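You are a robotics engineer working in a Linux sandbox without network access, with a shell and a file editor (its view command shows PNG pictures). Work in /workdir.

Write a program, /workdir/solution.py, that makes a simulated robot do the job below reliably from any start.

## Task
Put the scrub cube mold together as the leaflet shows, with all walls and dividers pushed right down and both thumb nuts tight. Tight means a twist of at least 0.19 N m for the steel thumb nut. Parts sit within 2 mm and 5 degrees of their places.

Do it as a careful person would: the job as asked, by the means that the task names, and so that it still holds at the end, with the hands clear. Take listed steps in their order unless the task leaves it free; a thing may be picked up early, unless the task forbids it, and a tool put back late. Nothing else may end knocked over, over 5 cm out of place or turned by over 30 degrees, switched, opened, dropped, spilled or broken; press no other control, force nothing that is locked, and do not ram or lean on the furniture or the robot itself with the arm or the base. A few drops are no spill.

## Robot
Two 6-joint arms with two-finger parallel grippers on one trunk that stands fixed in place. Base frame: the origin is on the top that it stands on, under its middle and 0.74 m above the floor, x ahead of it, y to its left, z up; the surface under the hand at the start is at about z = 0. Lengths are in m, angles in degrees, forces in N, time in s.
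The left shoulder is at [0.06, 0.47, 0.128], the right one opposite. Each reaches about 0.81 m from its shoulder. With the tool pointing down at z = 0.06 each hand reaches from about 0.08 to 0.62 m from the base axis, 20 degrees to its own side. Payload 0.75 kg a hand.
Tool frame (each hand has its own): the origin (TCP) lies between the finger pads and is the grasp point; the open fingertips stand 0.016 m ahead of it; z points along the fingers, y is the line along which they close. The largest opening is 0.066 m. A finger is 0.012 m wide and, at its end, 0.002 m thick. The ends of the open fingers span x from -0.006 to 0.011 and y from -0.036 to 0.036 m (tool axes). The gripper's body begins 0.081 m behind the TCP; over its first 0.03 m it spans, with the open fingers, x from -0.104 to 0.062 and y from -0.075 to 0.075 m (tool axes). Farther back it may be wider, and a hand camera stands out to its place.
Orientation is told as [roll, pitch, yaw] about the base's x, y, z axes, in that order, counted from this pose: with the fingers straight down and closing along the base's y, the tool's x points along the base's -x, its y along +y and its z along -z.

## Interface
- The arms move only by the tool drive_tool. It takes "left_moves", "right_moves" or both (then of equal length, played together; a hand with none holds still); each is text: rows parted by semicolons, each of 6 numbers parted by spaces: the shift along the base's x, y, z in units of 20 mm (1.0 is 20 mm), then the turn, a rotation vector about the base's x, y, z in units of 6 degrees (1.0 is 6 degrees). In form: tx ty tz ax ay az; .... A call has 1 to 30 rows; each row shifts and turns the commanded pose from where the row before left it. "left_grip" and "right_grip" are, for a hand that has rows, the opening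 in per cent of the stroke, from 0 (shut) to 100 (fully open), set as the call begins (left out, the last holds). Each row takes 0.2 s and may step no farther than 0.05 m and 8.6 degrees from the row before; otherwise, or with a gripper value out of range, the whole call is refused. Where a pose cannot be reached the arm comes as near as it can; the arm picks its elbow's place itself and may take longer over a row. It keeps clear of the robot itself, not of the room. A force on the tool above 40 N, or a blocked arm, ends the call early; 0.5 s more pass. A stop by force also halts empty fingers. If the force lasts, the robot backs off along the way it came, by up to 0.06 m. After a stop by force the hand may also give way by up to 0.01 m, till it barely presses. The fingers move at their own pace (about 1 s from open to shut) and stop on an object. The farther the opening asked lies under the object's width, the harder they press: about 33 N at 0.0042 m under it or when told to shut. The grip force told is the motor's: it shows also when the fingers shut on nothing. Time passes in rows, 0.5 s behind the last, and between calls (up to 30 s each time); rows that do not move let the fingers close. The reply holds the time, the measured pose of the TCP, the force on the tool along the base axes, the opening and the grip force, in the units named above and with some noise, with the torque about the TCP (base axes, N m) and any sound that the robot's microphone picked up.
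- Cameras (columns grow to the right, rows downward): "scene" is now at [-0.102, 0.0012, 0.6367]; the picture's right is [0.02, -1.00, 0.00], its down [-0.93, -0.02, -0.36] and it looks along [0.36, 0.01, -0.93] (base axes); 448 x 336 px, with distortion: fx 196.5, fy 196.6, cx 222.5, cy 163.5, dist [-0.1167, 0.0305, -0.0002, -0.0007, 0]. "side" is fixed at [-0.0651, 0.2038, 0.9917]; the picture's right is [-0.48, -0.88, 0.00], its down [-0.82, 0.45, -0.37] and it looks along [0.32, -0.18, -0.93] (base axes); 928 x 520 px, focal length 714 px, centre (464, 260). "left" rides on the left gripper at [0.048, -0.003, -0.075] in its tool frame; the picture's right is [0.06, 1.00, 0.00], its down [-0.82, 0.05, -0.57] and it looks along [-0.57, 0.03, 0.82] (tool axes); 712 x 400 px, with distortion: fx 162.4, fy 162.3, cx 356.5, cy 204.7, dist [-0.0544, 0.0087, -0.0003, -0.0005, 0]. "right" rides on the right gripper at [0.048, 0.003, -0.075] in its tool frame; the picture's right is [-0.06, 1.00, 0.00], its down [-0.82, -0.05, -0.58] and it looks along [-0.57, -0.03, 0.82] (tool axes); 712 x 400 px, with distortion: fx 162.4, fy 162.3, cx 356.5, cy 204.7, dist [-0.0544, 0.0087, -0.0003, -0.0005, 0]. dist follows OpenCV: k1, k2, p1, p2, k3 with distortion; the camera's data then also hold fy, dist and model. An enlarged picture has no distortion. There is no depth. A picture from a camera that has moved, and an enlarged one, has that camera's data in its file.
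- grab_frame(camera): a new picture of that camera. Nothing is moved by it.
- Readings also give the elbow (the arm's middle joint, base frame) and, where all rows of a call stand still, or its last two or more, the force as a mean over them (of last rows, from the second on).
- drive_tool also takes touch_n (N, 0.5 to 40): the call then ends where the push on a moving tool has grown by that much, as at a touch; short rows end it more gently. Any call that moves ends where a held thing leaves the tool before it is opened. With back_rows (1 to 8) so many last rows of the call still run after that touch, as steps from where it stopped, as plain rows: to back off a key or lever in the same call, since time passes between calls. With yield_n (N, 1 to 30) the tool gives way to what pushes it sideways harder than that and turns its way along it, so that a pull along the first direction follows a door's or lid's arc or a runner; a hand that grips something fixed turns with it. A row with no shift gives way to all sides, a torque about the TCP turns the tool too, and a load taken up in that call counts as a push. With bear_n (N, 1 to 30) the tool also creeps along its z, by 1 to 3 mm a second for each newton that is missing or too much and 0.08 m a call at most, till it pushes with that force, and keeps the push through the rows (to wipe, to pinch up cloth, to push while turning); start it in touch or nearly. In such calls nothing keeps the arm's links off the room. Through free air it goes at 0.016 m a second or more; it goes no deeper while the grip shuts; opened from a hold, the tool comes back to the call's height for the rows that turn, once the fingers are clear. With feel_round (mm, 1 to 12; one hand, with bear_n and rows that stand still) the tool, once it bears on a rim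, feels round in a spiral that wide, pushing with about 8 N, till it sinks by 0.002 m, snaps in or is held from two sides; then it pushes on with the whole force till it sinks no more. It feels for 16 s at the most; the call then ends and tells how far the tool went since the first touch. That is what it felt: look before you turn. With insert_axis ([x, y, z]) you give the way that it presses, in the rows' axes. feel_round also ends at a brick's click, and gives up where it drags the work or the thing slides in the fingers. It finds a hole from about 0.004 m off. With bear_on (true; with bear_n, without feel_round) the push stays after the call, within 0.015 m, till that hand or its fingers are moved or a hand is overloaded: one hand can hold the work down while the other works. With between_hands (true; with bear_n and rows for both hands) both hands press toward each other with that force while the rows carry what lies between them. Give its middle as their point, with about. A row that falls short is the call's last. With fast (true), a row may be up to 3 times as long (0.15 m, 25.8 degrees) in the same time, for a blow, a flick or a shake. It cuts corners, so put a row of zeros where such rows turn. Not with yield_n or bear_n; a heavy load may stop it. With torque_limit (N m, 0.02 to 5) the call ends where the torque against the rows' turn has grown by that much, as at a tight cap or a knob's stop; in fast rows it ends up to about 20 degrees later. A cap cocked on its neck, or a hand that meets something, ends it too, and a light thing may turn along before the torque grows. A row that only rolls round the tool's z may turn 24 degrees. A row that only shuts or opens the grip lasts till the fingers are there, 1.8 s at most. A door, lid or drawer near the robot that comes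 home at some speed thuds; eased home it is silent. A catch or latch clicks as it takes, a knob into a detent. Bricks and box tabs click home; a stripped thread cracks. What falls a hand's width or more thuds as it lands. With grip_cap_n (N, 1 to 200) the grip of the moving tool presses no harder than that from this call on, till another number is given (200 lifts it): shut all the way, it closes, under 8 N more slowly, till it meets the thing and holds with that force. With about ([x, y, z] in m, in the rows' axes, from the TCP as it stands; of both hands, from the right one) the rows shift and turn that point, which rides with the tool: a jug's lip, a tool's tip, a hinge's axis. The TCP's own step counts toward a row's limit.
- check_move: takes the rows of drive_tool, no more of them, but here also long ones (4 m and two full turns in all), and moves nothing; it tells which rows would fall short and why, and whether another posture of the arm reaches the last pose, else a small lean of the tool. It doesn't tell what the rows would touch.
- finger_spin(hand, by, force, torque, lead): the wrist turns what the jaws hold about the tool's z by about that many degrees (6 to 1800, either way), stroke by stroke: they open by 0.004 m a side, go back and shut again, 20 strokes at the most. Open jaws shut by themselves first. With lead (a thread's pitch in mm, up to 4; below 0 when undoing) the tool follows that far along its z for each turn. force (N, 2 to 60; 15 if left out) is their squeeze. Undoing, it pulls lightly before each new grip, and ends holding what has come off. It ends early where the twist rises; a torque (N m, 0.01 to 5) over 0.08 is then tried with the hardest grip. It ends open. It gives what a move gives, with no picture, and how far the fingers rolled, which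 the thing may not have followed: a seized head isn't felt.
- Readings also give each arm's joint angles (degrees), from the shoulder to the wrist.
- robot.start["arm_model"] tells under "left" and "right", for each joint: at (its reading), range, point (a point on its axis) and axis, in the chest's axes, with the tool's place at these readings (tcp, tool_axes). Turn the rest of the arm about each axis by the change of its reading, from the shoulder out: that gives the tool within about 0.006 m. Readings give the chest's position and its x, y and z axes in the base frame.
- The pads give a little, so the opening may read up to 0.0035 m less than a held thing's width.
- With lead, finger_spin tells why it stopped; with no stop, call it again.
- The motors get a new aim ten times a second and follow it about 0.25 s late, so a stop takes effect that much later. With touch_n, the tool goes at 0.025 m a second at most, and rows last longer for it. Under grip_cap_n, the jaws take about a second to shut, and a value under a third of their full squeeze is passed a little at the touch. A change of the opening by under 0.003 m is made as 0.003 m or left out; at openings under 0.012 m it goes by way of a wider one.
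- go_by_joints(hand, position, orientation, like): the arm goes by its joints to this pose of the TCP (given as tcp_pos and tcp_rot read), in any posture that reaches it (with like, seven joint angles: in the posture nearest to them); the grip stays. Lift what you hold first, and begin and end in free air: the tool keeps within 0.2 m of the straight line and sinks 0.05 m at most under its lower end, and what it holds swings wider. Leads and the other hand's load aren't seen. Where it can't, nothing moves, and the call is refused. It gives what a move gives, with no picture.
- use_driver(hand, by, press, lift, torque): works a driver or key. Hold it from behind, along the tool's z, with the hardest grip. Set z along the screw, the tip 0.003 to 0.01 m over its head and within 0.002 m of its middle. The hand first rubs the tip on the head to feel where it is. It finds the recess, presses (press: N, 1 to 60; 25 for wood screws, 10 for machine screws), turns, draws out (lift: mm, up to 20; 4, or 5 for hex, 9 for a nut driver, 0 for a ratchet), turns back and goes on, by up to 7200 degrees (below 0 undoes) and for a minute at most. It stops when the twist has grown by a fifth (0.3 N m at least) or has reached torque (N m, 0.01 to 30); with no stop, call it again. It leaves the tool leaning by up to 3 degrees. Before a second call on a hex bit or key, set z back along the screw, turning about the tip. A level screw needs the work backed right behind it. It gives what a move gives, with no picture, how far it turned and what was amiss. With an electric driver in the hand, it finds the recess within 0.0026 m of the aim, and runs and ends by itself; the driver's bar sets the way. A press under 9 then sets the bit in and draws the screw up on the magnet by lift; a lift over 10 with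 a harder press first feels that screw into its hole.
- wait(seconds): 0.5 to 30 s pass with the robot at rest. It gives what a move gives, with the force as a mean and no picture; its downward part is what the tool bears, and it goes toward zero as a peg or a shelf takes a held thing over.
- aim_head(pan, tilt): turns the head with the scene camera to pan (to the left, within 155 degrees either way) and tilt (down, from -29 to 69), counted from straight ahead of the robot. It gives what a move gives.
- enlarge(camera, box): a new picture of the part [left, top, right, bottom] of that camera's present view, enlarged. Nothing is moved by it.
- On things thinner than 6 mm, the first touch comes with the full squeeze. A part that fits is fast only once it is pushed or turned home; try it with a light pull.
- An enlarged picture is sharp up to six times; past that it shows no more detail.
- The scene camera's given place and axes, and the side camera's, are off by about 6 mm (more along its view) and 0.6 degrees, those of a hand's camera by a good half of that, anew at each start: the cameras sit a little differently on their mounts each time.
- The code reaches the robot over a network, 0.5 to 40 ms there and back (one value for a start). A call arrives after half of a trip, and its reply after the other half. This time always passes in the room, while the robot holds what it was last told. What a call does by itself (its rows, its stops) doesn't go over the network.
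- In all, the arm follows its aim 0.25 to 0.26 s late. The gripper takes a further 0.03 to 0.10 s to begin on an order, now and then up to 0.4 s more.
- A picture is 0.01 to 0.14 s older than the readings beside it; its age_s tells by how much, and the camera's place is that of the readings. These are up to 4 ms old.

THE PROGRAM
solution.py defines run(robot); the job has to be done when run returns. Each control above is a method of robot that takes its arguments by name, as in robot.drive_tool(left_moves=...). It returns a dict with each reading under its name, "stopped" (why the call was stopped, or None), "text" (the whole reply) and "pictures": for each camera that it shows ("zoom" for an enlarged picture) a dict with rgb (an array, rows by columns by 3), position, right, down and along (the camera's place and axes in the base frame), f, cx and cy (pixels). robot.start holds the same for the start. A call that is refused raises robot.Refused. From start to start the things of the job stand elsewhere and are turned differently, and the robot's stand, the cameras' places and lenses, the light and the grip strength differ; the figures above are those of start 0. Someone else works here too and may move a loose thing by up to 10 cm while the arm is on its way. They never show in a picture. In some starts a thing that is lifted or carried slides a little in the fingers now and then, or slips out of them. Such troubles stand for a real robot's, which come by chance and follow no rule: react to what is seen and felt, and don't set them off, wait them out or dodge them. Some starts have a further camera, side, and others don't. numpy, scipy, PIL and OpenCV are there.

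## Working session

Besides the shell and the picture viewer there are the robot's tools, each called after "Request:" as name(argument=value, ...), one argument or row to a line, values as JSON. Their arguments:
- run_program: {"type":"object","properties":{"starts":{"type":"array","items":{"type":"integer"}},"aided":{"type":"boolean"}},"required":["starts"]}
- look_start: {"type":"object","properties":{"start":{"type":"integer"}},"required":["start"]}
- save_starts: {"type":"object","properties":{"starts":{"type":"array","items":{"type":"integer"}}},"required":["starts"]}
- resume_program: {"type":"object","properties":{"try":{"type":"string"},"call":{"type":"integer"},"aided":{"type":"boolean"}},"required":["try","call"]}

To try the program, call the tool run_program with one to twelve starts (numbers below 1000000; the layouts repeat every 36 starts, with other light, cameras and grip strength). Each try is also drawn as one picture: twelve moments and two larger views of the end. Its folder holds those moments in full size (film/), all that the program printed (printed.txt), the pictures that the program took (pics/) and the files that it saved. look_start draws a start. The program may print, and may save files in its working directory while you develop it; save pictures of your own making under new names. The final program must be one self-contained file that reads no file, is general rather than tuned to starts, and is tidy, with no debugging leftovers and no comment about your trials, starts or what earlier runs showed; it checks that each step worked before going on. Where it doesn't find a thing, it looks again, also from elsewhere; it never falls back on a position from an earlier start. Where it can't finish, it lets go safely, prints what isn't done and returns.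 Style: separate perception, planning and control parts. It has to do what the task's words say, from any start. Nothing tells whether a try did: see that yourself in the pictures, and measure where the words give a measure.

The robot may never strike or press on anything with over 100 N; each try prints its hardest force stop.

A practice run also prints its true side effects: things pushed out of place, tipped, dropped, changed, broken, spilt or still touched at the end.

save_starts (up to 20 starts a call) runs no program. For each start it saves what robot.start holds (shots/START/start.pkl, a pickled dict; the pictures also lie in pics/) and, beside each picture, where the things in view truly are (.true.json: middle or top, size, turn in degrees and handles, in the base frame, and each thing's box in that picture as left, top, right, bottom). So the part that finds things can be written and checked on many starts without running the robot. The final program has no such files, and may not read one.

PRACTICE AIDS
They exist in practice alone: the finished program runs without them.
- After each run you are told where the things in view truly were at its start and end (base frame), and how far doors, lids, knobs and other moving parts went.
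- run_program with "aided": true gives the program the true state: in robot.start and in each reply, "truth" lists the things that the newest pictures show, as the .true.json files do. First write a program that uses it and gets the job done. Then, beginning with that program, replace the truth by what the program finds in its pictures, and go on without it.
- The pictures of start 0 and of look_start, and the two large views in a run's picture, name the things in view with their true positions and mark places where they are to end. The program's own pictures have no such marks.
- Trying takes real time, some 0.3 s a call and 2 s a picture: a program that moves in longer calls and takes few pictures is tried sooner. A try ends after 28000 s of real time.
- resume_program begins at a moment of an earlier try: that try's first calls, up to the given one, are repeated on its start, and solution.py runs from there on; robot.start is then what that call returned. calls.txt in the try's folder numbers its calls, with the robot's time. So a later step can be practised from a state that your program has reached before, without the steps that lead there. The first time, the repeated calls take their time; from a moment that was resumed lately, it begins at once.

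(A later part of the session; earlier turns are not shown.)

```bash
cd /workdir; ls; ls src dev runs; wc -l src/*.py dev/*.py
```

```text
__pycache__
dev
pics
runs
shots
solution.py
src
start0
dev:
ba.py
base0.py
c7.py
dbg.py
e1.py
e10.py
e11.py
e2.py
e3.py
e4.py
e5.py
e6.py
e7.py
e8.py
e9.py
fing.py
kin.py
kin0.py
lib.py
mk.sh
mont.py
plot.py
t1.py
t2.py
t3.py
t4.py
t5.py
t6.py
t7.py
t8.py
t9.py
v1.py

runs:
003_start0
004_start0
005_start0
006_start26
006_start33
006_start34
007_start0
007_start4
008_start0
009_start0
010_start0
011_start0
012_start0
013_start0
014_start0
015_start0
016_start0
017_start1
017_start3
017_start4
017_start8

src:
10_geometry.py
20_shapes.py
25_paint.py
30_edges.py
42_sight.py
45_plan.py
50_arm.py
70_skills.py
    93 src/10_geometry.py
   179 src/20_shapes.py
     7 src/25_paint.py
   266 src/30_edges.py
   116 src/42_sight.py
   104 src/45_plan.py
   219 src/50_arm.py
   246 src/70_skills.py
    55 dev/ba.py
    48 dev/base0.py
    49 dev/c7.py
    82 dev/dbg.py
    23 dev/e1.py
    22 dev/e10.py
    28 dev/e11.py
    23 dev/e2.py
    35 dev/e3.py
    21 dev/e4.py
    58 dev/e5.py
     8 dev/e6.py
    61 dev/e7.py
    34 dev/e8.py
    21 dev/e9.py
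    48 dev/fing.py
    35 dev/kin.py
    14 dev/kin0.py
    37 dev/lib.py
     8 dev/mont.py
    17 dev/plot.py
    21 dev/t1.py
    14 dev/t2.py
    13 dev/t3.py
     7 dev/t4.py
    16 dev/t5.py
     9 dev/t6.py
     7 dev/t7.py
    12 dev/t8.py
    12 dev/t9.py
    12 dev/v1.py
  2080 total
```

```bash
cd /workdir; cat src/70_skills.py
```

```text
# ======================================================================
# Control: taking, lowering and tightening
# ======================================================================

class Trouble(Exception):
    """A move did not work out."""


class Worker:
    """Carries out one move with one arm."""
    CLEAR = 0.09          # above the base's foot, the studs and all that is built stay under this

    def __init__(self, move, kit):
        self.move, self.kit = move, kit
        self.arm, self.part, self.step = move.arm, move.part, move.step
        self.thickness = float(np.abs(move.grip[:3, 1]) @ move.part.shape.size) if move.part.shape is not NUT \
            else NUT.size[0]

    def go(self, goal, pace=0.03, **options):
        stopped = self.arm.go(self.arm.within_reach(goal), pace, **options)
        if stopped:
            raise Trouble(stopped)

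    def drive(self, rows, **options):
        stopped = self.arm.drive(rows, **options)
        if stopped:
            raise Trouble(stopped)

    def rise(self):
        """Straight up till the hand and its load are above everything."""
        arm = self.arm
        lowest = (arm.load() if arm.part else arm.body()).corners()[:, 2].min()
        lift = self.kit.base.centre[2] + self.CLEAR - lowest
        if lift > 0.004:
            self.go(shifted(arm.hand, Z * lift), 0.02)

    def grips_part(self):
        return self.thickness - 0.0045 < self.arm.opening < self.thickness + 0.002 and self.arm.opening > 0.0004

    def take(self):
        arm, part = self.arm, self.part

        def short_of_grip(distance):
            return part.pose @ self.move.grip @ pose(-Z * distance)

        def look(shift_mm, turn_deg):
            if not measure_part(arm, self.kit, part, [shift_mm, shift_mm, 1], [1.5, 0.5, turn_deg]):
                raise Trouble(f"the {part.shape.name} is not where it was")

        self.rise()
        above = short_of_grip(0.07)
        above[2, 3] = max(above[2, 3], self.kit.base.centre[2] + self.CLEAR + 0.03)
        arm.swing_to(arm.within_reach(above))
        arm.set_fingers(min(self.thickness + 0.02, arm.STROKE))
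        look(3, 2)
        self.go(short_of_grip(0.033), 0.02)
        look(1.5, 1)
        self.go(short_of_grip(0.003), 0.012)
        for _ in range(4):
            look(1, 1)
            miss = arm.miss(short_of_grip(0))
            if norm(miss[:2]) < 1.2 * MM and abs(miss[2]) < 1.5 * MM:
                break
            self.drive([miss])
        arm.set_fingers(0)
        if not self.grips_part():
            raise Trouble(f"the fingers did not close on the {part.shape.name}")
        arm.part, arm.hold = part, inverse(arm.hand) @ part.pose
        self.drive([[0, 0, 0.008, 0, 0, 0]] * 3)
        self.rise()

    def look(self):
        view = wide_view(self.arm)
        if self.arm.part and not (self.grips_part() and measure_hold(self.arm, view)):
            raise Trouble(f"the {self.part.shape.name} is not seen in the fingers")
        if not measure_mold(self.arm, self.kit, view):
            raise Trouble("the mold is not where it was")
        return view

    def foot(self):
        """The middle of the part's underside, as a frame of the part."""
        return pose(-Z * self.part.shape.size[2] / 2)

    def offset(self):
        """How far the part's underside is from its seat, in the seat's axes."""
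        seat = seat_of(self.move, self.kit) @ self.foot()
        return step_between(np.eye(4), inverse(seat) @ self.part.pose @ self.foot())

    def end_heights(self):
        offset = self.offset()
        return offset[2] + np.array([1, -1]) * offset[4] * self.part.shape.size[0] / 2

    def as_row(self, change):
        """The row that moves the part's underside by a change given in the seat's axes."""
        axes = seat_of(self.move, self.kit)[:3, :3]
        step = np.r_[axes @ change[:3], axes @ change[3:]]
        return self.arm.miss(motion(step, (self.part.pose @ self.foot())[:3, 3]) @ self.arm.hand)

    def over_seat(self, height):
        return shifted(seat_of(self.move, self.kit), Z * height) @ inverse(self.arm.hold)

    def carry(self):
        if not measure_hold(self.arm, wide_view(self.arm)):
            raise Trouble(f"the {self.part.shape.name} is not seen in the fingers")
        self.go(self.over_seat(self.CLEAR - self.move.seat[2, 3] + self.part.shape.size[2] / 2))
        self.look()

    def correction(self):
        """The sideways change that lines the part up. Over grooves, the end that the camera sees best leads."""
        wanted = np.zeros(6)
        if self.step.in_grooves and self.end_heights().max() > self.step.entry - 2 * MM:
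            wanted[4] = np.sign(self.arm.hold[0, 0]) * 2.5 * MM / self.part.shape.size[0]
        return (wanted - self.offset()) * [1, 1, 0, 1, 1, 1]

    def approach(self):
        """Comes down in line to just over the entry. Returns how far the hand trails its command then."""
        arm, lags = self.arm, []
        for _ in range(14):
            gap, change = self.end_heights().min() - self.step.entry, self.correction()
            astray = norm(change[:2]) + norm(change[3:]) * 0.02
            if gap < 1.5 * MM and astray < 1.2 * MM:
                break
            change *= 0.9 if gap > 0.012 else 0.65
            change[2] = -max(gap - 0.008, min(gap - (2 * MM if astray > 1.2 * MM else 0), 3.5 * MM))
            before = arm.reading[2, 3]
            self.drive(split(self.as_row(change), 0.01))
            self.look()
            if before - arm.reading[2, 3] > 0.8 * MM:
                lags.append(arm.reading[2, 3] - arm.command[2, 3])
        return max(lags[-3:], default=arm.reading[2, 3] - arm.command[2, 3])

    def wiggle(self, size, sense):
        """Changes that rub the part round on whatever it stands on."""
        phase = np.linspace(0, 2 * np.pi, 9)
        along = 0.6 if self.step.in_grooves else 1.0
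        path = np.zeros((9, 6))
        path[1:-1, 0] = along * 2 * MM * np.cos(2 * phase[1:-1])
        path[:, 1] = 2 * MM * np.sin(2 * phase)
        path[:, 5] = sense * 0.7 * DEG * np.sin(phase)
        return np.diff(path, axis=0) * size

    def sink(self, free_lag):
        """Lets the part down under a light push, wiggling it past each ledge. Tells whether it got there."""
        arm, ledges, stalls = self.arm, self.step.ledges, 0
        for _ in range(36):
            heights, change = self.end_heights(), self.correction()
            pressed = arm.reading[2, 3] - arm.command[2, 3] - free_lag
            if heights.max() < ledges[-1] + 1.2 * MM:
                return True
            if stalls > 5 or abs(change[4]) > 5 * DEG or norm(change[:2]) > 3 * MM:
                return False
            gaps = np.subtract.outer(heights, ledges)
            gap = gaps[gaps > -0.8 * MM].min()
            change *= 0.6
            change[2] = pressed - (2 + 0.4 * stalls) * MM - (0 if stalls else np.clip(gap, 0, 0.009))
            if stalls:
                changes = self.wiggle(0.75 + 0.25 * stalls, (-1) ** stalls) + change / 8
                self.drive([self.as_row(part) for part in changes])
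            else:
                self.drive(split(self.as_row(change), 0.004))
            self.look()
            progress = heights.max() - self.end_heights().max()
            held_up = arm.reading[2, 3] - arm.command[2, 3] - free_lag > 1.5 * MM
            stalls = stalls + 1 if progress < 0.8 * MM else int(held_up)
        return False

    def lower(self):
        for _ in range(5):
            free_lag = self.approach()
            if self.sink(free_lag):
                return free_lag
            self.go(self.over_seat(self.step.entry + 0.018), 0.008)
            self.look()
        raise Trouble(f"the {self.part.shape.name} does not go in")

    def press_home(self, free_lag):
        arm = self.arm
        change = self.correction() * [0, 0, 0, 0.7, 0.7, 0]
        change[2] = arm.reading[2, 3] - arm.command[2, 3] - free_lag - 0.007
        self.drive(split(self.as_row(change), 0.004))
        self.drive([[0, 0, 0.008, 0, 0, 0]])

    def let_go(self):
        arm = self.arm
        arm.set_fingers(self.thickness + 0.016)
        arm.part = None
        self.go(arm.hand @ pose(-Z * 0.035), 0.012)

    def nut_height(self):
        """How far the nut is above its seat."""
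        view = self.look()
        self.part.pose = shifted(seat_of(self.move, self.kit), Z * self.offset()[2])
        if not measure_part(self.arm, self.kit, self.part, [0.3, 0.3, 1], [1, 1, 0], view):
            raise Trouble("the thumb nut is not seen on its stud")
        return self.offset()[2]

    def regrip_nut(self):
        arm = self.arm
        arm.set_fingers(self.thickness + 0.016)
        arm.roll_wrist(12 * DEG - arm.wrist_room(-1))
        for _ in range(4):
            self.nut_height()
            pinch = apply(self.part.pose, self.step.grip_points[0])
            miss = arm.miss(downward(pinch, heading(-arm.hand[:3, 0])) @ pose(-NUT_IN_HAND))
            if norm(miss[:2]) < 1.8 * MM and abs(miss[2]) < 2.5 * MM and norm(miss[3:]) < 1.5 * DEG:
                break
            self.drive([0.7 * miss])
        arm.set_fingers(0)

    def tighten(self):
        """Runs the nut down by whole turns of the wrist, then twists it tight."""
        arm = self.arm
        arm.part = None
        for _ in range(14):
            if self.grips_part() and arm.roll_wrist(arm.wrist_room(1) - 20 * DEG, torque_limit=0.13):
                for _ in range(8):
                    arm.roll_wrist(1.3 * DEG)
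                    twist = -arm.torque @ arm.reading[:3, 2]
                    if twist > TIGHT + 0.11:
                        break
                if twist > TIGHT + 0.06:
                    if self.nut_height() < 1.5 * MM:
                        return
                    raise Trouble("the thumb nut jams before it is down")
            self.regrip_nut()
        raise Trouble("the thumb nut does not get tight")

    def work(self):
        self.take()
        self.carry()
        free_lag = self.lower()
        if self.part.shape is NUT:
            self.tighten()
        else:
            self.press_home(free_lag)
        self.let_go()


TIGHT = 0.19


def split(row, pace):
    count = max(1, int(np.ceil(max(norm(row[:3]) / pace, norm(row[3:]) / (6 * DEG)))))
    return [row / count] * count
```

```bash
cd /workdir; cat src/50_arm.py src/45_plan.py
```

```text
# ======================================================================
# Control: the arms
# ======================================================================

class Chain:
    """An arm's six joints as the robot's own model gives them."""
    USED = [0, 1, 3, 4, 5, 6]

    def __init__(self, model, chest):
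        self.zero = np.radians(model["at"])[self.USED]
        self.limits = np.radians(model["range"])[self.USED]
        self.points = np.array(model["point"])[self.USED] + chest
        self.axes = unit(np.array(model["axis"])[self.USED])
        self.tool = pose(np.add(model["tcp"], chest), turn(turn_vector(np.transpose(model["tool_axes"]))))

    def forward(self, joints):
        """The tool's pose and its rate of change with each joint."""
        frame, points, axes = np.eye(4), [], []
        for point, axis, angle in zip(self.points, self.axes, joints - self.zero):
            points.append(apply(frame, point))
            axes.append(frame[:3, :3] @ axis)
            frame = frame @ motion(np.r_[0, 0, 0, axis * angle], point)
        tool = frame @ self.tool
        return tool, np.c_[np.cross(axes, tool[:3, 3] - points), axes].T

    def solve(self, goal, joints):
        for _ in range(60):
            tool, rates = self.forward(joints)
            change = np.linalg.solve(rates.T @ rates + 1e-6 * np.eye(6), rates.T @ step_between(tool, goal))
            joints = joints + change * min(1, 0.5 / max(norm(change), 1e-9))
            if norm(change) < 1e-6:
                break
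        return wrap(joints)


class Calibration:
    """Where the hand truly is for given joint readings, learnt from what its camera sees."""
    JOINTS = np.array([1.5, 1.2, 1.2, 3, 2.5, 3]) * DEG
    WRIST, STAND = spread(0.8, 0.4), spread([7, 7, 3], [0.3, 0.3, 0.8])
    UNEXPLAINED = spread(0.4, 0.12)

    def __init__(self, chain):
        self.chain, self.state, self.sightings = chain, np.zeros(18), []
        self.covariance = np.eye(18)

    def frames(self):
        wrist = stepped(np.eye(4), self.WRIST @ self.state[6:12])
        return motion(self.STAND @ self.state[12:], self.chain.tool[:3, 3]), wrist

    def model(self, joints):
        stand, wrist = self.frames()
        tool, rates = self.chain.forward(joints + self.JOINTS * self.state[:6])
        lever = np.eye(6)
        lever[:3, 3:] = np.cross(np.eye(3), tool[:3, 3] - self.chain.tool[:3, 3]).T
        turned = np.kron(np.eye(2), tool[:3, :3])
        return stand @ tool @ wrist, np.c_[rates * self.JOINTS, turned @ self.WRIST, lever @ self.STAND]

    def hand(self, joints):
        return self.model(joints)[0]

    def tool_for(self, hand):
        stand, wrist = self.frames()
        return inverse(stand) @ hand @ inverse(wrist)

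    def joints_for(self, hand, near):
        return wrap(self.chain.solve(self.tool_for(hand), near) - self.JOINTS * self.state[:6])

    def doubt(self, joints):
        rates = self.model(joints)[1]
        return np.linalg.cholesky(rates @ self.covariance @ rates.T + 6 * self.UNEXPLAINED ** 2)

    def learn(self, joints, hand, covariance):
        whiten = np.linalg.inv(np.linalg.cholesky(4 * covariance + self.UNEXPLAINED ** 2))
        self.sightings.append((joints, hand, whiten))
        for _ in range(2):
            normal, right = np.eye(18), -self.state
            for at, seen, weight in self.sightings:
                expected, rates = self.model(at)
                miss, rates = weight @ step_between(expected, seen), weight @ rates
                trust = 1 / (1 + miss @ miss / 40) if len(self.sightings) > 4 else 1
                normal, right = normal + trust * rates.T @ rates, right + trust * rates.T @ miss
            self.covariance = np.linalg.inv(normal)
            self.state = self.state + self.covariance @ right


class Arm:
    """One arm. Its poses are those of the fingers in the room, not the motors' readings."""
    STROKE = 0.066
    ROW_UNITS = np.r_[[0.02] * 3, [6 * DEG] * 3]

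    def __init__(self, robot, side):
        self.robot, self.side = robot, side
        self.chain = Chain(robot.start["arm_model"][side], robot.start["chest position"])
        self.calibration = Calibration(self.chain)
        self.take_readings(robot.start)
        self.lens = robot.start["pictures"].get(side) or robot.grab_frame(camera=side)["pictures"][side]
        self.told_mount = self.mount = inverse(self.reading) @ camera_pose(self.lens)
        self.command = self.reading
        self.part, self.hold = None, None      # what the fingers hold, and its pose in the hand

    def take_readings(self, reply):
        angles = Rotation.from_euler("xyz", reply[self.side + "_tcp_rot"], degrees=True).as_matrix()
        self.joints = np.radians(reply[self.side + "_joint angles"])[Chain.USED]
        self.set_reading(pose(reply[self.side + "_tcp_pos"], angles @ DOWNWARD))
        self.opening = reply[self.side + "_width"]
        self.force = np.array(reply[self.side + "_ft_force"])
        self.torque = np.array(reply[self.side + "_ft_torque"])

    def set_reading(self, reading):
        self.reading, self.joints = reading, self.chain.solve(reading, self.joints)

    def call(self, control, **arguments):
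        reply = getattr(self.robot, control)(**arguments)
        self.take_readings(reply)
        return reply

    @property
    def hand(self):
        return self.calibration.hand(self.joints)

    def body(self):
        return Body(hand_shape(self.opening), self.hand)

    def load(self):
        self.part.pose = self.hand @ self.hold
        return self.part

    def wrist_from_shoulder(self, hand):
        return apply(hand @ inverse(self.chain.tool), self.chain.points[4]) - self.chain.points[1]

    def stretch(self, hand):
        return norm(self.wrist_from_shoulder(self.calibration.tool_for(hand)))

    def within_reach(self, hand):
        """The pose, drawn toward the shoulder as far as the arm's length asks."""
        wrist = self.wrist_from_shoulder(self.calibration.tool_for(hand))
        excess = norm(wrist[:2]) - np.sqrt(FULL_REACH ** 2 - wrist[2] ** 2)
        return shifted(hand, -unit(wrist * [1, 1, 0]) * max(excess, 0))

    def joints_for(self, hand):
        """The joint readings for a pose, in the posture that the arm had at the start."""
        swing = wrap(heading(self.wrist_from_shoulder(hand)) - heading(self.wrist_from_shoulder(self.chain.tool)))
        near = self.chain.zero + np.eye(6)[0] * swing * self.chain.axes[0, 2]
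        tool, rates = self.chain.forward(near)
        left_over = tool[:3, :3].T @ hand[:3, :3]
        roll = np.arctan2(left_over[1, 0] - left_over[0, 1], left_over[0, 0] + left_over[1, 1])
        near[5] += roll * rates[3:, 5] @ tool[:3, 2]
        return self.calibration.joints_for(hand, near)

    def picture(self, points, most=5.0):
        view = enlarged(self.robot, self.side, self.lens, apply(inverse(self.hand @ self.mount), points), most)
        self.set_reading(view.pose @ inverse(self.told_mount))
        view.pose = self.hand @ self.mount
        return view

    def drive(self, rows, opening=None, **options):
        """Plays the rows; returns why they were stopped, or None."""
        if opening is not None:
            options[self.side + "_grip"] = float(np.clip(100 * opening / self.STROKE, 0, 100))
        for chunk in np.array_split(np.array(rows, float), -(-len(rows) // 30)):
            text = "; ".join(" ".join(f"{number:.5f}" for number in row / self.ROW_UNITS) for row in chunk)
            stopped = self.call("drive_tool", **{self.side + "_moves": text}, **options)["stopped"]
            if stopped:
                self.command = self.reading
                return stopped
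            for row in chunk:
                self.command = stepped(self.command, row)
        return None

    def swing_to(self, goal):
        """A long way through free air with an empty hand."""
        joints = self.joints_for(goal)
        reading = self.chain.forward(joints)[0]
        angles = Rotation.from_matrix(reading[:3, :3] @ DOWNWARD).as_euler("xyz", degrees=True)
        try:
            reply = self.call("go_by_joints", hand=self.side, position=reading[:3, 3].tolist(),
                              orientation=angles.tolist(), like=np.insert(np.degrees(joints), 2, 0).tolist())
        except self.robot.Refused:
            return self.go(goal)
        self.command = self.reading if reply["stopped"] else reading
        return reply["stopped"]

    def roll_wrist(self, angle, pace=23 * DEG, **options):
        """Turns the hand about its own axis; positive is the way that drives a screw home."""
        count = max(1, int(np.ceil(abs(angle) / pace)))
        return self.drive([np.r_[0, 0, 0, self.command[:3, 2] * angle / count]] * count, **options)

    def wrist_room(self, sense):
        """How far the wrist can still roll in that sense."""
        joint_sense = sense * np.sign(self.chain.axes[5] @ self.chain.tool[:3, 2])
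        return float(np.max(joint_sense * (self.chain.limits[5] - self.joints[5])))

    def rows_to(self, goal, pace, turn_pace=8.3 * DEG):
        """Rows along a straight line, turning the way round that the wrist allows."""
        joints = self.joints_for(goal)
        shift = self.chain.forward(joints)[0][:3, 3] - self.reading[:3, 3]
        count = max(1, int(np.ceil(norm(shift) / pace)))
        while True:
            poses = [self.chain.forward(between)[0] for between in np.linspace(self.joints, joints, count + 1)]
            rows = np.array([np.r_[shift / count, step_between(a, b)[3:]] for a, b in zip(poses, poses[1:])])
            excess = np.linalg.norm(rows[:, 3:], axis=1).max() / turn_pace
            if excess <= 1:
                return rows
            count = int(np.ceil(count * excess))

    def go(self, goal, pace=0.025, **options):
        return self.drive(self.rows_to(goal, pace), **options)

    def miss(self, goal):
        """The change of the readings that would bring the hand to the goal."""
        return step_between(self.reading, self.chain.forward(self.joints_for(goal))[0])

    def rest(self, seconds=0.5):
        self.call("wait", seconds=seconds)

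    def set_fingers(self, opening, **options):
        self.drive(np.zeros((1, 6)), opening, **options)


# ======================================================================
# Planning: the leaflet's steps, and how each part is taken
# ======================================================================

class Step:
    """A step of the leaflet, in mm: the part's places on the base, the heights above them
    at which it can catch on something, and where it is pinched."""

    def __init__(self, shape, places, height, ledges, grip_at, grip_depth):
        self.shape, self.ledges = shape, np.array(ledges) * MM
        self.entry = self.ledges[0]
        self.places = [flat_pose(x * MM, y * MM, height * MM, yaw * DEG) for x, y, yaw in places]
        self.grip_points = [np.array([x * MM, 0, shape.size[2] / 2 - grip_depth * MM]) for x in grip_at]
        self.in_grooves = shape not in (LONG_WALL, NUT)


STEPS = [
    Step(LONG_WALL, [(0, 63, 0), (0, -63, 180)], 35.5, (52.5, 40, 4, 0), [17.5], 16),
    Step(SHORT_WALL, [(74.5, 0, -90), (-74.5, 0, 90)], 37.5, (36, 0), [0], 16),
    Step(NUT, [(17.5, 66, 0), (-17.5, -66, 0)], 63.5, (12.5, 5.5), [0], 6),
    Step(LONG_DIVIDER, [(0, 17.5, 0), (0, -17.5, 0)], 41.5, (36, 0), [-13, 13], 15),
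    Step(SHORT_DIVIDER, [(35, 0, 90), (0, 0, 90), (-35, 0, 90)], 41.5, (36, 22, 0), [0], 15),
]
HAND_OUTLINE = np.array([(-125, 22, -110), (-125, -22, -110), (-102, 22, -83), (-102, -22, -83), (62, 0, -75),
                         *itertools.product((-30, 30), (-77, 77), [-76])]) * MM
FULL_REACH = 0.597
NUT_IN_HAND = np.array([1.2, 0, 13.5]) * MM      # on the pads, and close to the wrist's axis


def same_looks(shape):
    """The turns about its upright axis that leave a part as it was."""
    count = {NUT: 12, LONG_DIVIDER: 2, SHORT_DIVIDER: 2}.get(shape, 1)
    return [flat_pose(0, 0, 0, 2 * np.pi * k / count) for k in range(count)]


def grips(step):
    """Poses of the hand in the part's frame, each with its cost. Leaning the hand lengthens its reach."""
    if step.shape is NUT:
        return [(downward(step.grip_points[0], yaw * DEG) @ pose(-NUT_IN_HAND), 0) for yaw in range(0, 360, 15)]
    return [(downward(point, yaw) @ pose(rotation=turn(Y * lean * DEG)) @ pose(-PAD), (lean / (14 if lean > 0 else 10)) ** 2)
            for point in step.grip_points for yaw in (0, np.pi) for lean in range(-35, 31, 5)]


def posture_cost(arm, kit, hand):
    """How awkward a pose of the hand is: arm stretched, joints near their ends, hand near the leaflet."""
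    stretch = arm.stretch(hand)
    if stretch > FULL_REACH:
        return np.inf
    joints = arm.joints_for(hand)
    room = np.minimum(joints - arm.chain.limits[:, 0], arm.chain.limits[:, 1] - joints).min()
    if room < 4 * DEG or norm(step_between(arm.calibration.hand(joints), hand)) > 1e-3:
        return np.inf
    outline = apply(inverse(kit.board.pose) @ hand, HAND_OUTLINE)
    beyond_board = (outline[:, 1] - BOARD.size[1] / 2 - 0.4 * outline[:, 2]).max()
    return (max(stretch - 0.555, 0) / 0.018) ** 2 + (10 * DEG / room) ** 2 + (max(beyond_board, 0) / 0.005) ** 2


class Move:
    """Which arm takes which part, how, and to which place."""

    def __init__(self, step, part, place, arm=None, grip=None, seat=None, cost=np.inf):
        self.step, self.part, self.place = step, part, place
        self.arm, self.grip, self.seat, self.cost = arm, grip, seat, cost


def best_move(arms, kit, step, part, place):
    best = Move(step, part, place)
    for arm, (grip, cost) in itertools.product(arms, sorted(grips(step), key=lambda option: option[1])):
        if cost < best.cost:
            cost += posture_cost(arm, kit, shifted(part.pose @ grip, Z * 0.012))
        for spin in same_looks(step.shape):
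            if cost < best.cost:
                seat = step.places[place] @ spin
                total = cost + posture_cost(arm, kit, shifted(kit.base.pose @ seat @ grip, Z * (step.entry + 0.016)))
                if total < best.cost:
                    best = Move(step, part, place, arm, grip, seat, total)
    return best


def next_move(arms, kit, step, free_places):
    """The first move of the easiest way to share out the step's loose parts."""
    parts = [part for part in kit.loose if part.shape is step.shape]
    moves = [[best_move(arms, kit, step, part, place) for place in free_places] for part in parts]
    shares = ([moves[i][j] for i, j in zip(range(len(parts)), order)]
              for order in itertools.permutations(range(len(free_places))))
    share = min(shares, key=lambda chosen: sum(min(move.cost, 1e3) for move in chosen))
    return min(share, key=lambda move: move.cost)


def seat_of(move, kit):
    """Where the part belongs now: parts in grooves follow the walls that take their ends."""
    seat = kit.base.pose @ move.seat
    if not move.step.in_grooves:
        return seat
    half, shifts = move.part.shape.size[0] / 2, []
    walls = [part for part in kit.placed if part.shape in (LONG_WALL, SHORT_WALL)]
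    for end in apply(seat, [-X * half, X * half]):
        in_wall = {wall: apply(inverse(kit.base.pose @ kit.placed[wall]), end) for wall in walls
                   if abs(wall.pose[:3, 0] @ seat[:3, 0]) < 0.5}
        wall = min(in_wall, key=lambda candidate: abs(in_wall[candidate][1]))
        shifts.append((apply(wall.pose, in_wall[wall]) - end) @ seat[:3, :3])
    return seat @ flat_pose(*np.mean(shifts, axis=0)[:2], 0, (shifts[1][1] - shifts[0][1]) / (2 * half))
```

```bash
cd /workdir; cat src/10_geometry.py src/20_shapes.py src/25_paint.py
```

```text
import copy
import itertools

import cv2
import numpy as np
from scipy.spatial import ConvexHull
from scipy.spatial.transform import Rotation

MM = 1e-3
DEG = np.pi / 180
X, Y, Z = np.eye(3)


# ======================================================================
# Geometry: poses are 4 x 4 matrices, small motions are [shift, turn]
# ======================================================================

def turn(vector):
    return Rotation.from_rotvec(vector).as_matrix()


def turn_vector(rotation):
    return Rotation.from_matrix(rotation).as_rotvec()


def pose(position=(0, 0, 0), rotation=np.eye(3)):
    result = np.eye(4)
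    result[:3, :3], result[:3, 3] = rotation, position
    return result


def flat_pose(x, y, z, yaw=0.0):
    return pose((x, y, z), turn(Z * yaw))


def inverse(frame):
    return pose(-frame[:3, :3].T @ frame[:3, 3], frame[:3, :3].T)


def apply(frame, points):
    return np.asarray(points) @ frame[:3, :3].T + frame[:3, 3]


def shifted(frame, shift):
    return pose(frame[:3, 3] + shift, frame[:3, :3])


def motion(step, pivot):
    """The rigid motion that turns by step[3:] about pivot and shifts by step[:3]."""
    rotation = turn(step[3:])
    return pose(pivot - rotation @ pivot + step[:3], rotation)


def stepped(frame, step):
    return pose(frame[:3, 3] + step[:3], turn(step[3:]) @ frame[:3, :3])


def step_between(start, goal):
    return np.r_[goal[:3, 3] - start[:3, 3], turn_vector(goal[:3, :3] @ start[:3, :3].T)]


def norm(vector):
    return float(np.linalg.norm(vector))


def unit(vectors):
    return vectors / np.maximum(np.linalg.norm(vectors, axis=-1, keepdims=True), 1e-12)


def heading(vector):
    return float(np.arctan2(vector[1], vector[0]))


def wrap(angle):
    return (angle + np.pi) % (2 * np.pi) - np.pi


def spread(shift_mm, turn_deg, axes=np.eye(3)):
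    """Square root of the covariance of a small motion, from deviations along the given axes."""
    result = np.zeros((6, 6))
    result[:3, :3] = axes * (np.ones(3) * shift_mm * MM)
    result[3:, 3:] = axes * (np.ones(3) * turn_deg * DEG)
    return result


DOWNWARD = np.diag([-1.0, 1.0, -1.0])


def downward(position, yaw):
    """A hand with its fingers straight down; its camera is on the side opposite to yaw."""
    return pose(position, turn(Z * yaw) @ DOWNWARD)


# ======================================================================
# The kit: shapes in their own frames (x along, y across, z up)
# ======================================================================

class Shape:
    """Edges to match in pictures and convex solids that hide things. Built in mm, kept in m."""

    def __init__(self, name, size):
        self.name = name
        self.size = np.array(size, float) * MM
        self.edges = np.zeros((0, 4, 3))      # two ends, then the normals of the two faces
        self.paints = []
        self.rods = []                        # upright cylinders: centre, radius, low, high, paint
        self.solids = []                      # half spaces [normal, offset]
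        self.hulls = []

    def add_edge(self, a, b, normal_a, normal_b, paint):
        edge = [np.multiply(a, MM), np.multiply(b, MM), normal_a, normal_b]
        self.edges = np.concatenate([self.edges, [edge]])
        self.paints.append(paint)

    def add_solid(self, corners):
        corners = np.array(corners, float) * MM
        self.solids.append(np.unique(ConvexHull(corners).equations.round(7), axis=0))
        self.hulls.append(corners)

    def add_box(self, xs, ys, zs):
        self.add_solid(list(itertools.product(xs, ys, zs)))

    def add_prism(self, outline, low, high, paint, axes=np.eye(3), ribs=True, rims=(0, 1)):
        """Edges of an anticlockwise outline drawn out along the third of the axes."""
        points = np.array(outline, float)
        along = unit(np.roll(points, -1, 0) - points)
        normals = np.c_[along[:, 1], -along[:, 0]] @ axes[:2]
        points = points @ axes[:2]
        for i, a in enumerate(points):
            b = points[(i + 1) % len(points)]
            for rim in rims:
                lift = axes[2] * (low, high)[rim]
                self.add_edge(a + lift, b + lift, normals[i], axes[2] * (2 * rim - 1), paint)
            if ribs:
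                self.add_edge(a + axes[2] * low, a + axes[2] * high, normals[i - 1], normals[i], paint)

    def add_rod(self, x, y, radius, low, high, paint):
        self.rods.append((np.array([x, y, 0]) * MM, radius * MM, low * MM, high * MM, paint))
        self.add_solid([(*p, z) for p in circle(x, y, radius - 0.2, 10) for z in (low, high)])

    def add_hole(self, x, y, radius, z):
        self.add_prism(circle(x, y, radius, 12), z, z, "hole", ribs=False, rims=(1,))
        self.edges[-12:, 2] = -Z


def circle(x, y, radius, count):
    """A polygon whose sides touch the circle at their middles."""
    angles = np.arange(count) * 2 * np.pi / count
    return [x, y] + radius / np.cos(np.pi / count) * np.c_[np.cos(angles), np.sin(angles)]


def rectangle(length, width):
    return np.array([(-1, -1), (1, -1), (1, 1), (-1, 1)]) * [length / 2, width / 2]


def wall_shape(name, size, grooves, paint):
    """A wall whose grooves (middle, width, depth) open toward -y."""
    shape = Shape(name, size)
    x, y, z = np.array(size) / 2
    outline, ends = [(-x, -y)], [-x]
    for middle, width, depth in grooves:
        a, b = middle - width / 2, middle + width / 2
        outline += [(a, -y), (a, depth - y), (b, depth - y), (b, -y)]
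        ends += [a, b]
    shape.add_prism(outline + [(x, -y), (x, y), (-x, y)], -z, z, paint)
    shape.add_box((-x, x), (grooves[0][2] - y, y), (-z, z))
    for span in np.reshape(ends + [x], (-1, 2)):
        shape.add_box(span, (-y, y), (-z, z))
    return shape


def divider_shape(name, length, slots, slots_up, paint):
    shape = Shape(name, (length, 3, 44))
    x, z, side = length / 2, 22, 1 if slots_up else -1
    notches, ends = [], [-x]
    for middle in slots:
        a, b = middle - 1.9, middle + 1.9
        notches += [(a - 1, side * z), (a, side * (z - 2)), (a, 0), (b, 0), (b, side * (z - 2)), (b + 1, side * z)]
        ends += [a, b]
    foot = [(-x, 1.5 - z), (1.5 - x, -z)] + ([] if slots_up else notches) + [(x - 1.5, -z), (x, 1.5 - z)]
    top = [(x, z)] + (notches[::-1] if slots_up else []) + [(-x, z)]
    shape.add_prism(foot + top, -1.5, 1.5, paint, axes=np.array([X, Z, -Y]))
    shape.add_box((-x, x), (-1.5, 1.5), (0, -side * z))
    for span in np.reshape(ends + [x], (-1, 2)):
        shape.add_box(span, (-1.5, 1.5), (-z, z))
    return shape


def long_wall_shape():
    grooves = [(-74.5, 12.8, 5), (-35, 3.8, 5), (0, 3.8, 5), (35, 3.8, 5), (74.5, 12.8, 5)]
    shape = wall_shape("long wall", (187.8, 23.9, 39.9), grooves, "pine")
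    shape.add_hole(17.5, 3, 3.5, 19.95)
    return shape


def nut_shape():
    shape = Shape("thumb nut", (26, 26, 16))
    shape.add_rod(0, 0, 12.7, -2, 7.3, "knurl")
    shape.add_rod(0, 0, 7.5, -8, -2, "knurl")
    shape.add_prism(circle(0, 0, 12.35, 32), 8, 8, "steel", ribs=False, rims=(1,))
    shape.add_hole(0, 0, 3, 8)
    return shape


def base_shape():
    """The mold base; its origin is the middle of its foot."""
    shape = Shape("mold base", (200, 160, 68))
    shape.add_prism(rectangle(199.8, 159.8), 2.3, 15.05, "slate")
    shape.add_box((-99.9, 99.9), (-79.9, 79.9), (2.3, 15))
    shape.add_prism(rectangle(176.3, 101.55), 15.5, 19.5, "liner", ribs=False, rims=(1,))
    shape.add_box((-88, 88), (-50.7, 50.7), (14, 19.3))
    for side in (1, -1):
        shape.add_rod(17.5 * side, 66 * side, 3, 15.5, 66.5, "stud")
    return shape


def board_shape():
    """The parts board; its origin is the middle of its top."""
    shape = Shape("parts board", (680, 270, 9))
    shape.add_prism(rectangle(679.4, 269.4), -9, -0.3, "maple", ribs=False, rims=(1,))
    shape.add_box((-339.7, 339.7), (-134.7, 134.7), (-9, -1.5))
    return shape


def finger_shape(opening):
    """The outline of both fingertips as the hand's camera sees it, in the tool's frame."""
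    shape = Shape("fingers", (0, 0, 0))
    for side in (1, -1):
        outline = np.array([(13.1, 8.4, -4.5), (9.5, 0.3, 14), (9, 0, 16.5), (-1.9, 0, 16.5), (-12.1, 2.8, -13.5)])
        outline[:, 1] = side * (outline[:, 1] + opening / MM / 2)
        shape.add_edge(outline[0], outline[1], X - Z, X + 2 * Z, "finger")
        for a, b in zip(outline[2:], outline[3:]):
            shape.add_edge(a, b, -side * Y, Z - X, "finger")
    return shape


def hand_shape(opening):
    """What the gripper hides, in the tool's frame."""
    shape, half = Shape("hand", (0, 0, 0)), opening / MM / 2
    for side in (1, -1):
        tip = itertools.product((-3, 10), side * (half + np.array([-0.7, 2.5])), [17.5])
        knuckle = itertools.product((-23, 23), side * (half + np.array([3.5, 26])), [-42])
        shape.add_solid([*tip, *knuckle])
        shape.add_box((-34, 30), (side * (half + 3.5), side * (half + 32)), (-81, -38))
    shape.add_box((-104, 40), (-75, 75), (-140, -77))
    return shape


LONG_WALL = long_wall_shape()
SHORT_WALL = wall_shape("short wall", (111, 11.8, 35.9), [(-17.5, 3.9, 3.9), (17.5, 3.9, 3.9)], "walnut")
LONG_DIVIDER = divider_shape("long divider", 144, (-35, 0, 35), True, "teal")
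SHORT_DIVIDER = divider_shape("short divider", 111, (-17.5, 17.5), False, "pink")
NUT = nut_shape()
BASE = base_shape()
BOARD = board_shape()
PAD = np.array([3.5, 0, 13.5]) * MM      # where the fingertips pinch, in the tool's frame


class Body:
    """A shape at a pose in the room."""

    def __init__(self, shape, at):
        self.shape, self.pose = shape, at

    @property
    def centre(self):
        return self.pose[:3, 3]

    def corners(self):
        return apply(self.pose, np.concatenate(self.shape.hulls))


PAINT_NAMES = ["pine", "walnut", "teal", "pink", "steel", "knurl", "stud", "hole", "slate", "liner", "maple", "finger"]


def likeness(rgb, paints):
    return np.ones(rgb.shape[:-1])
```

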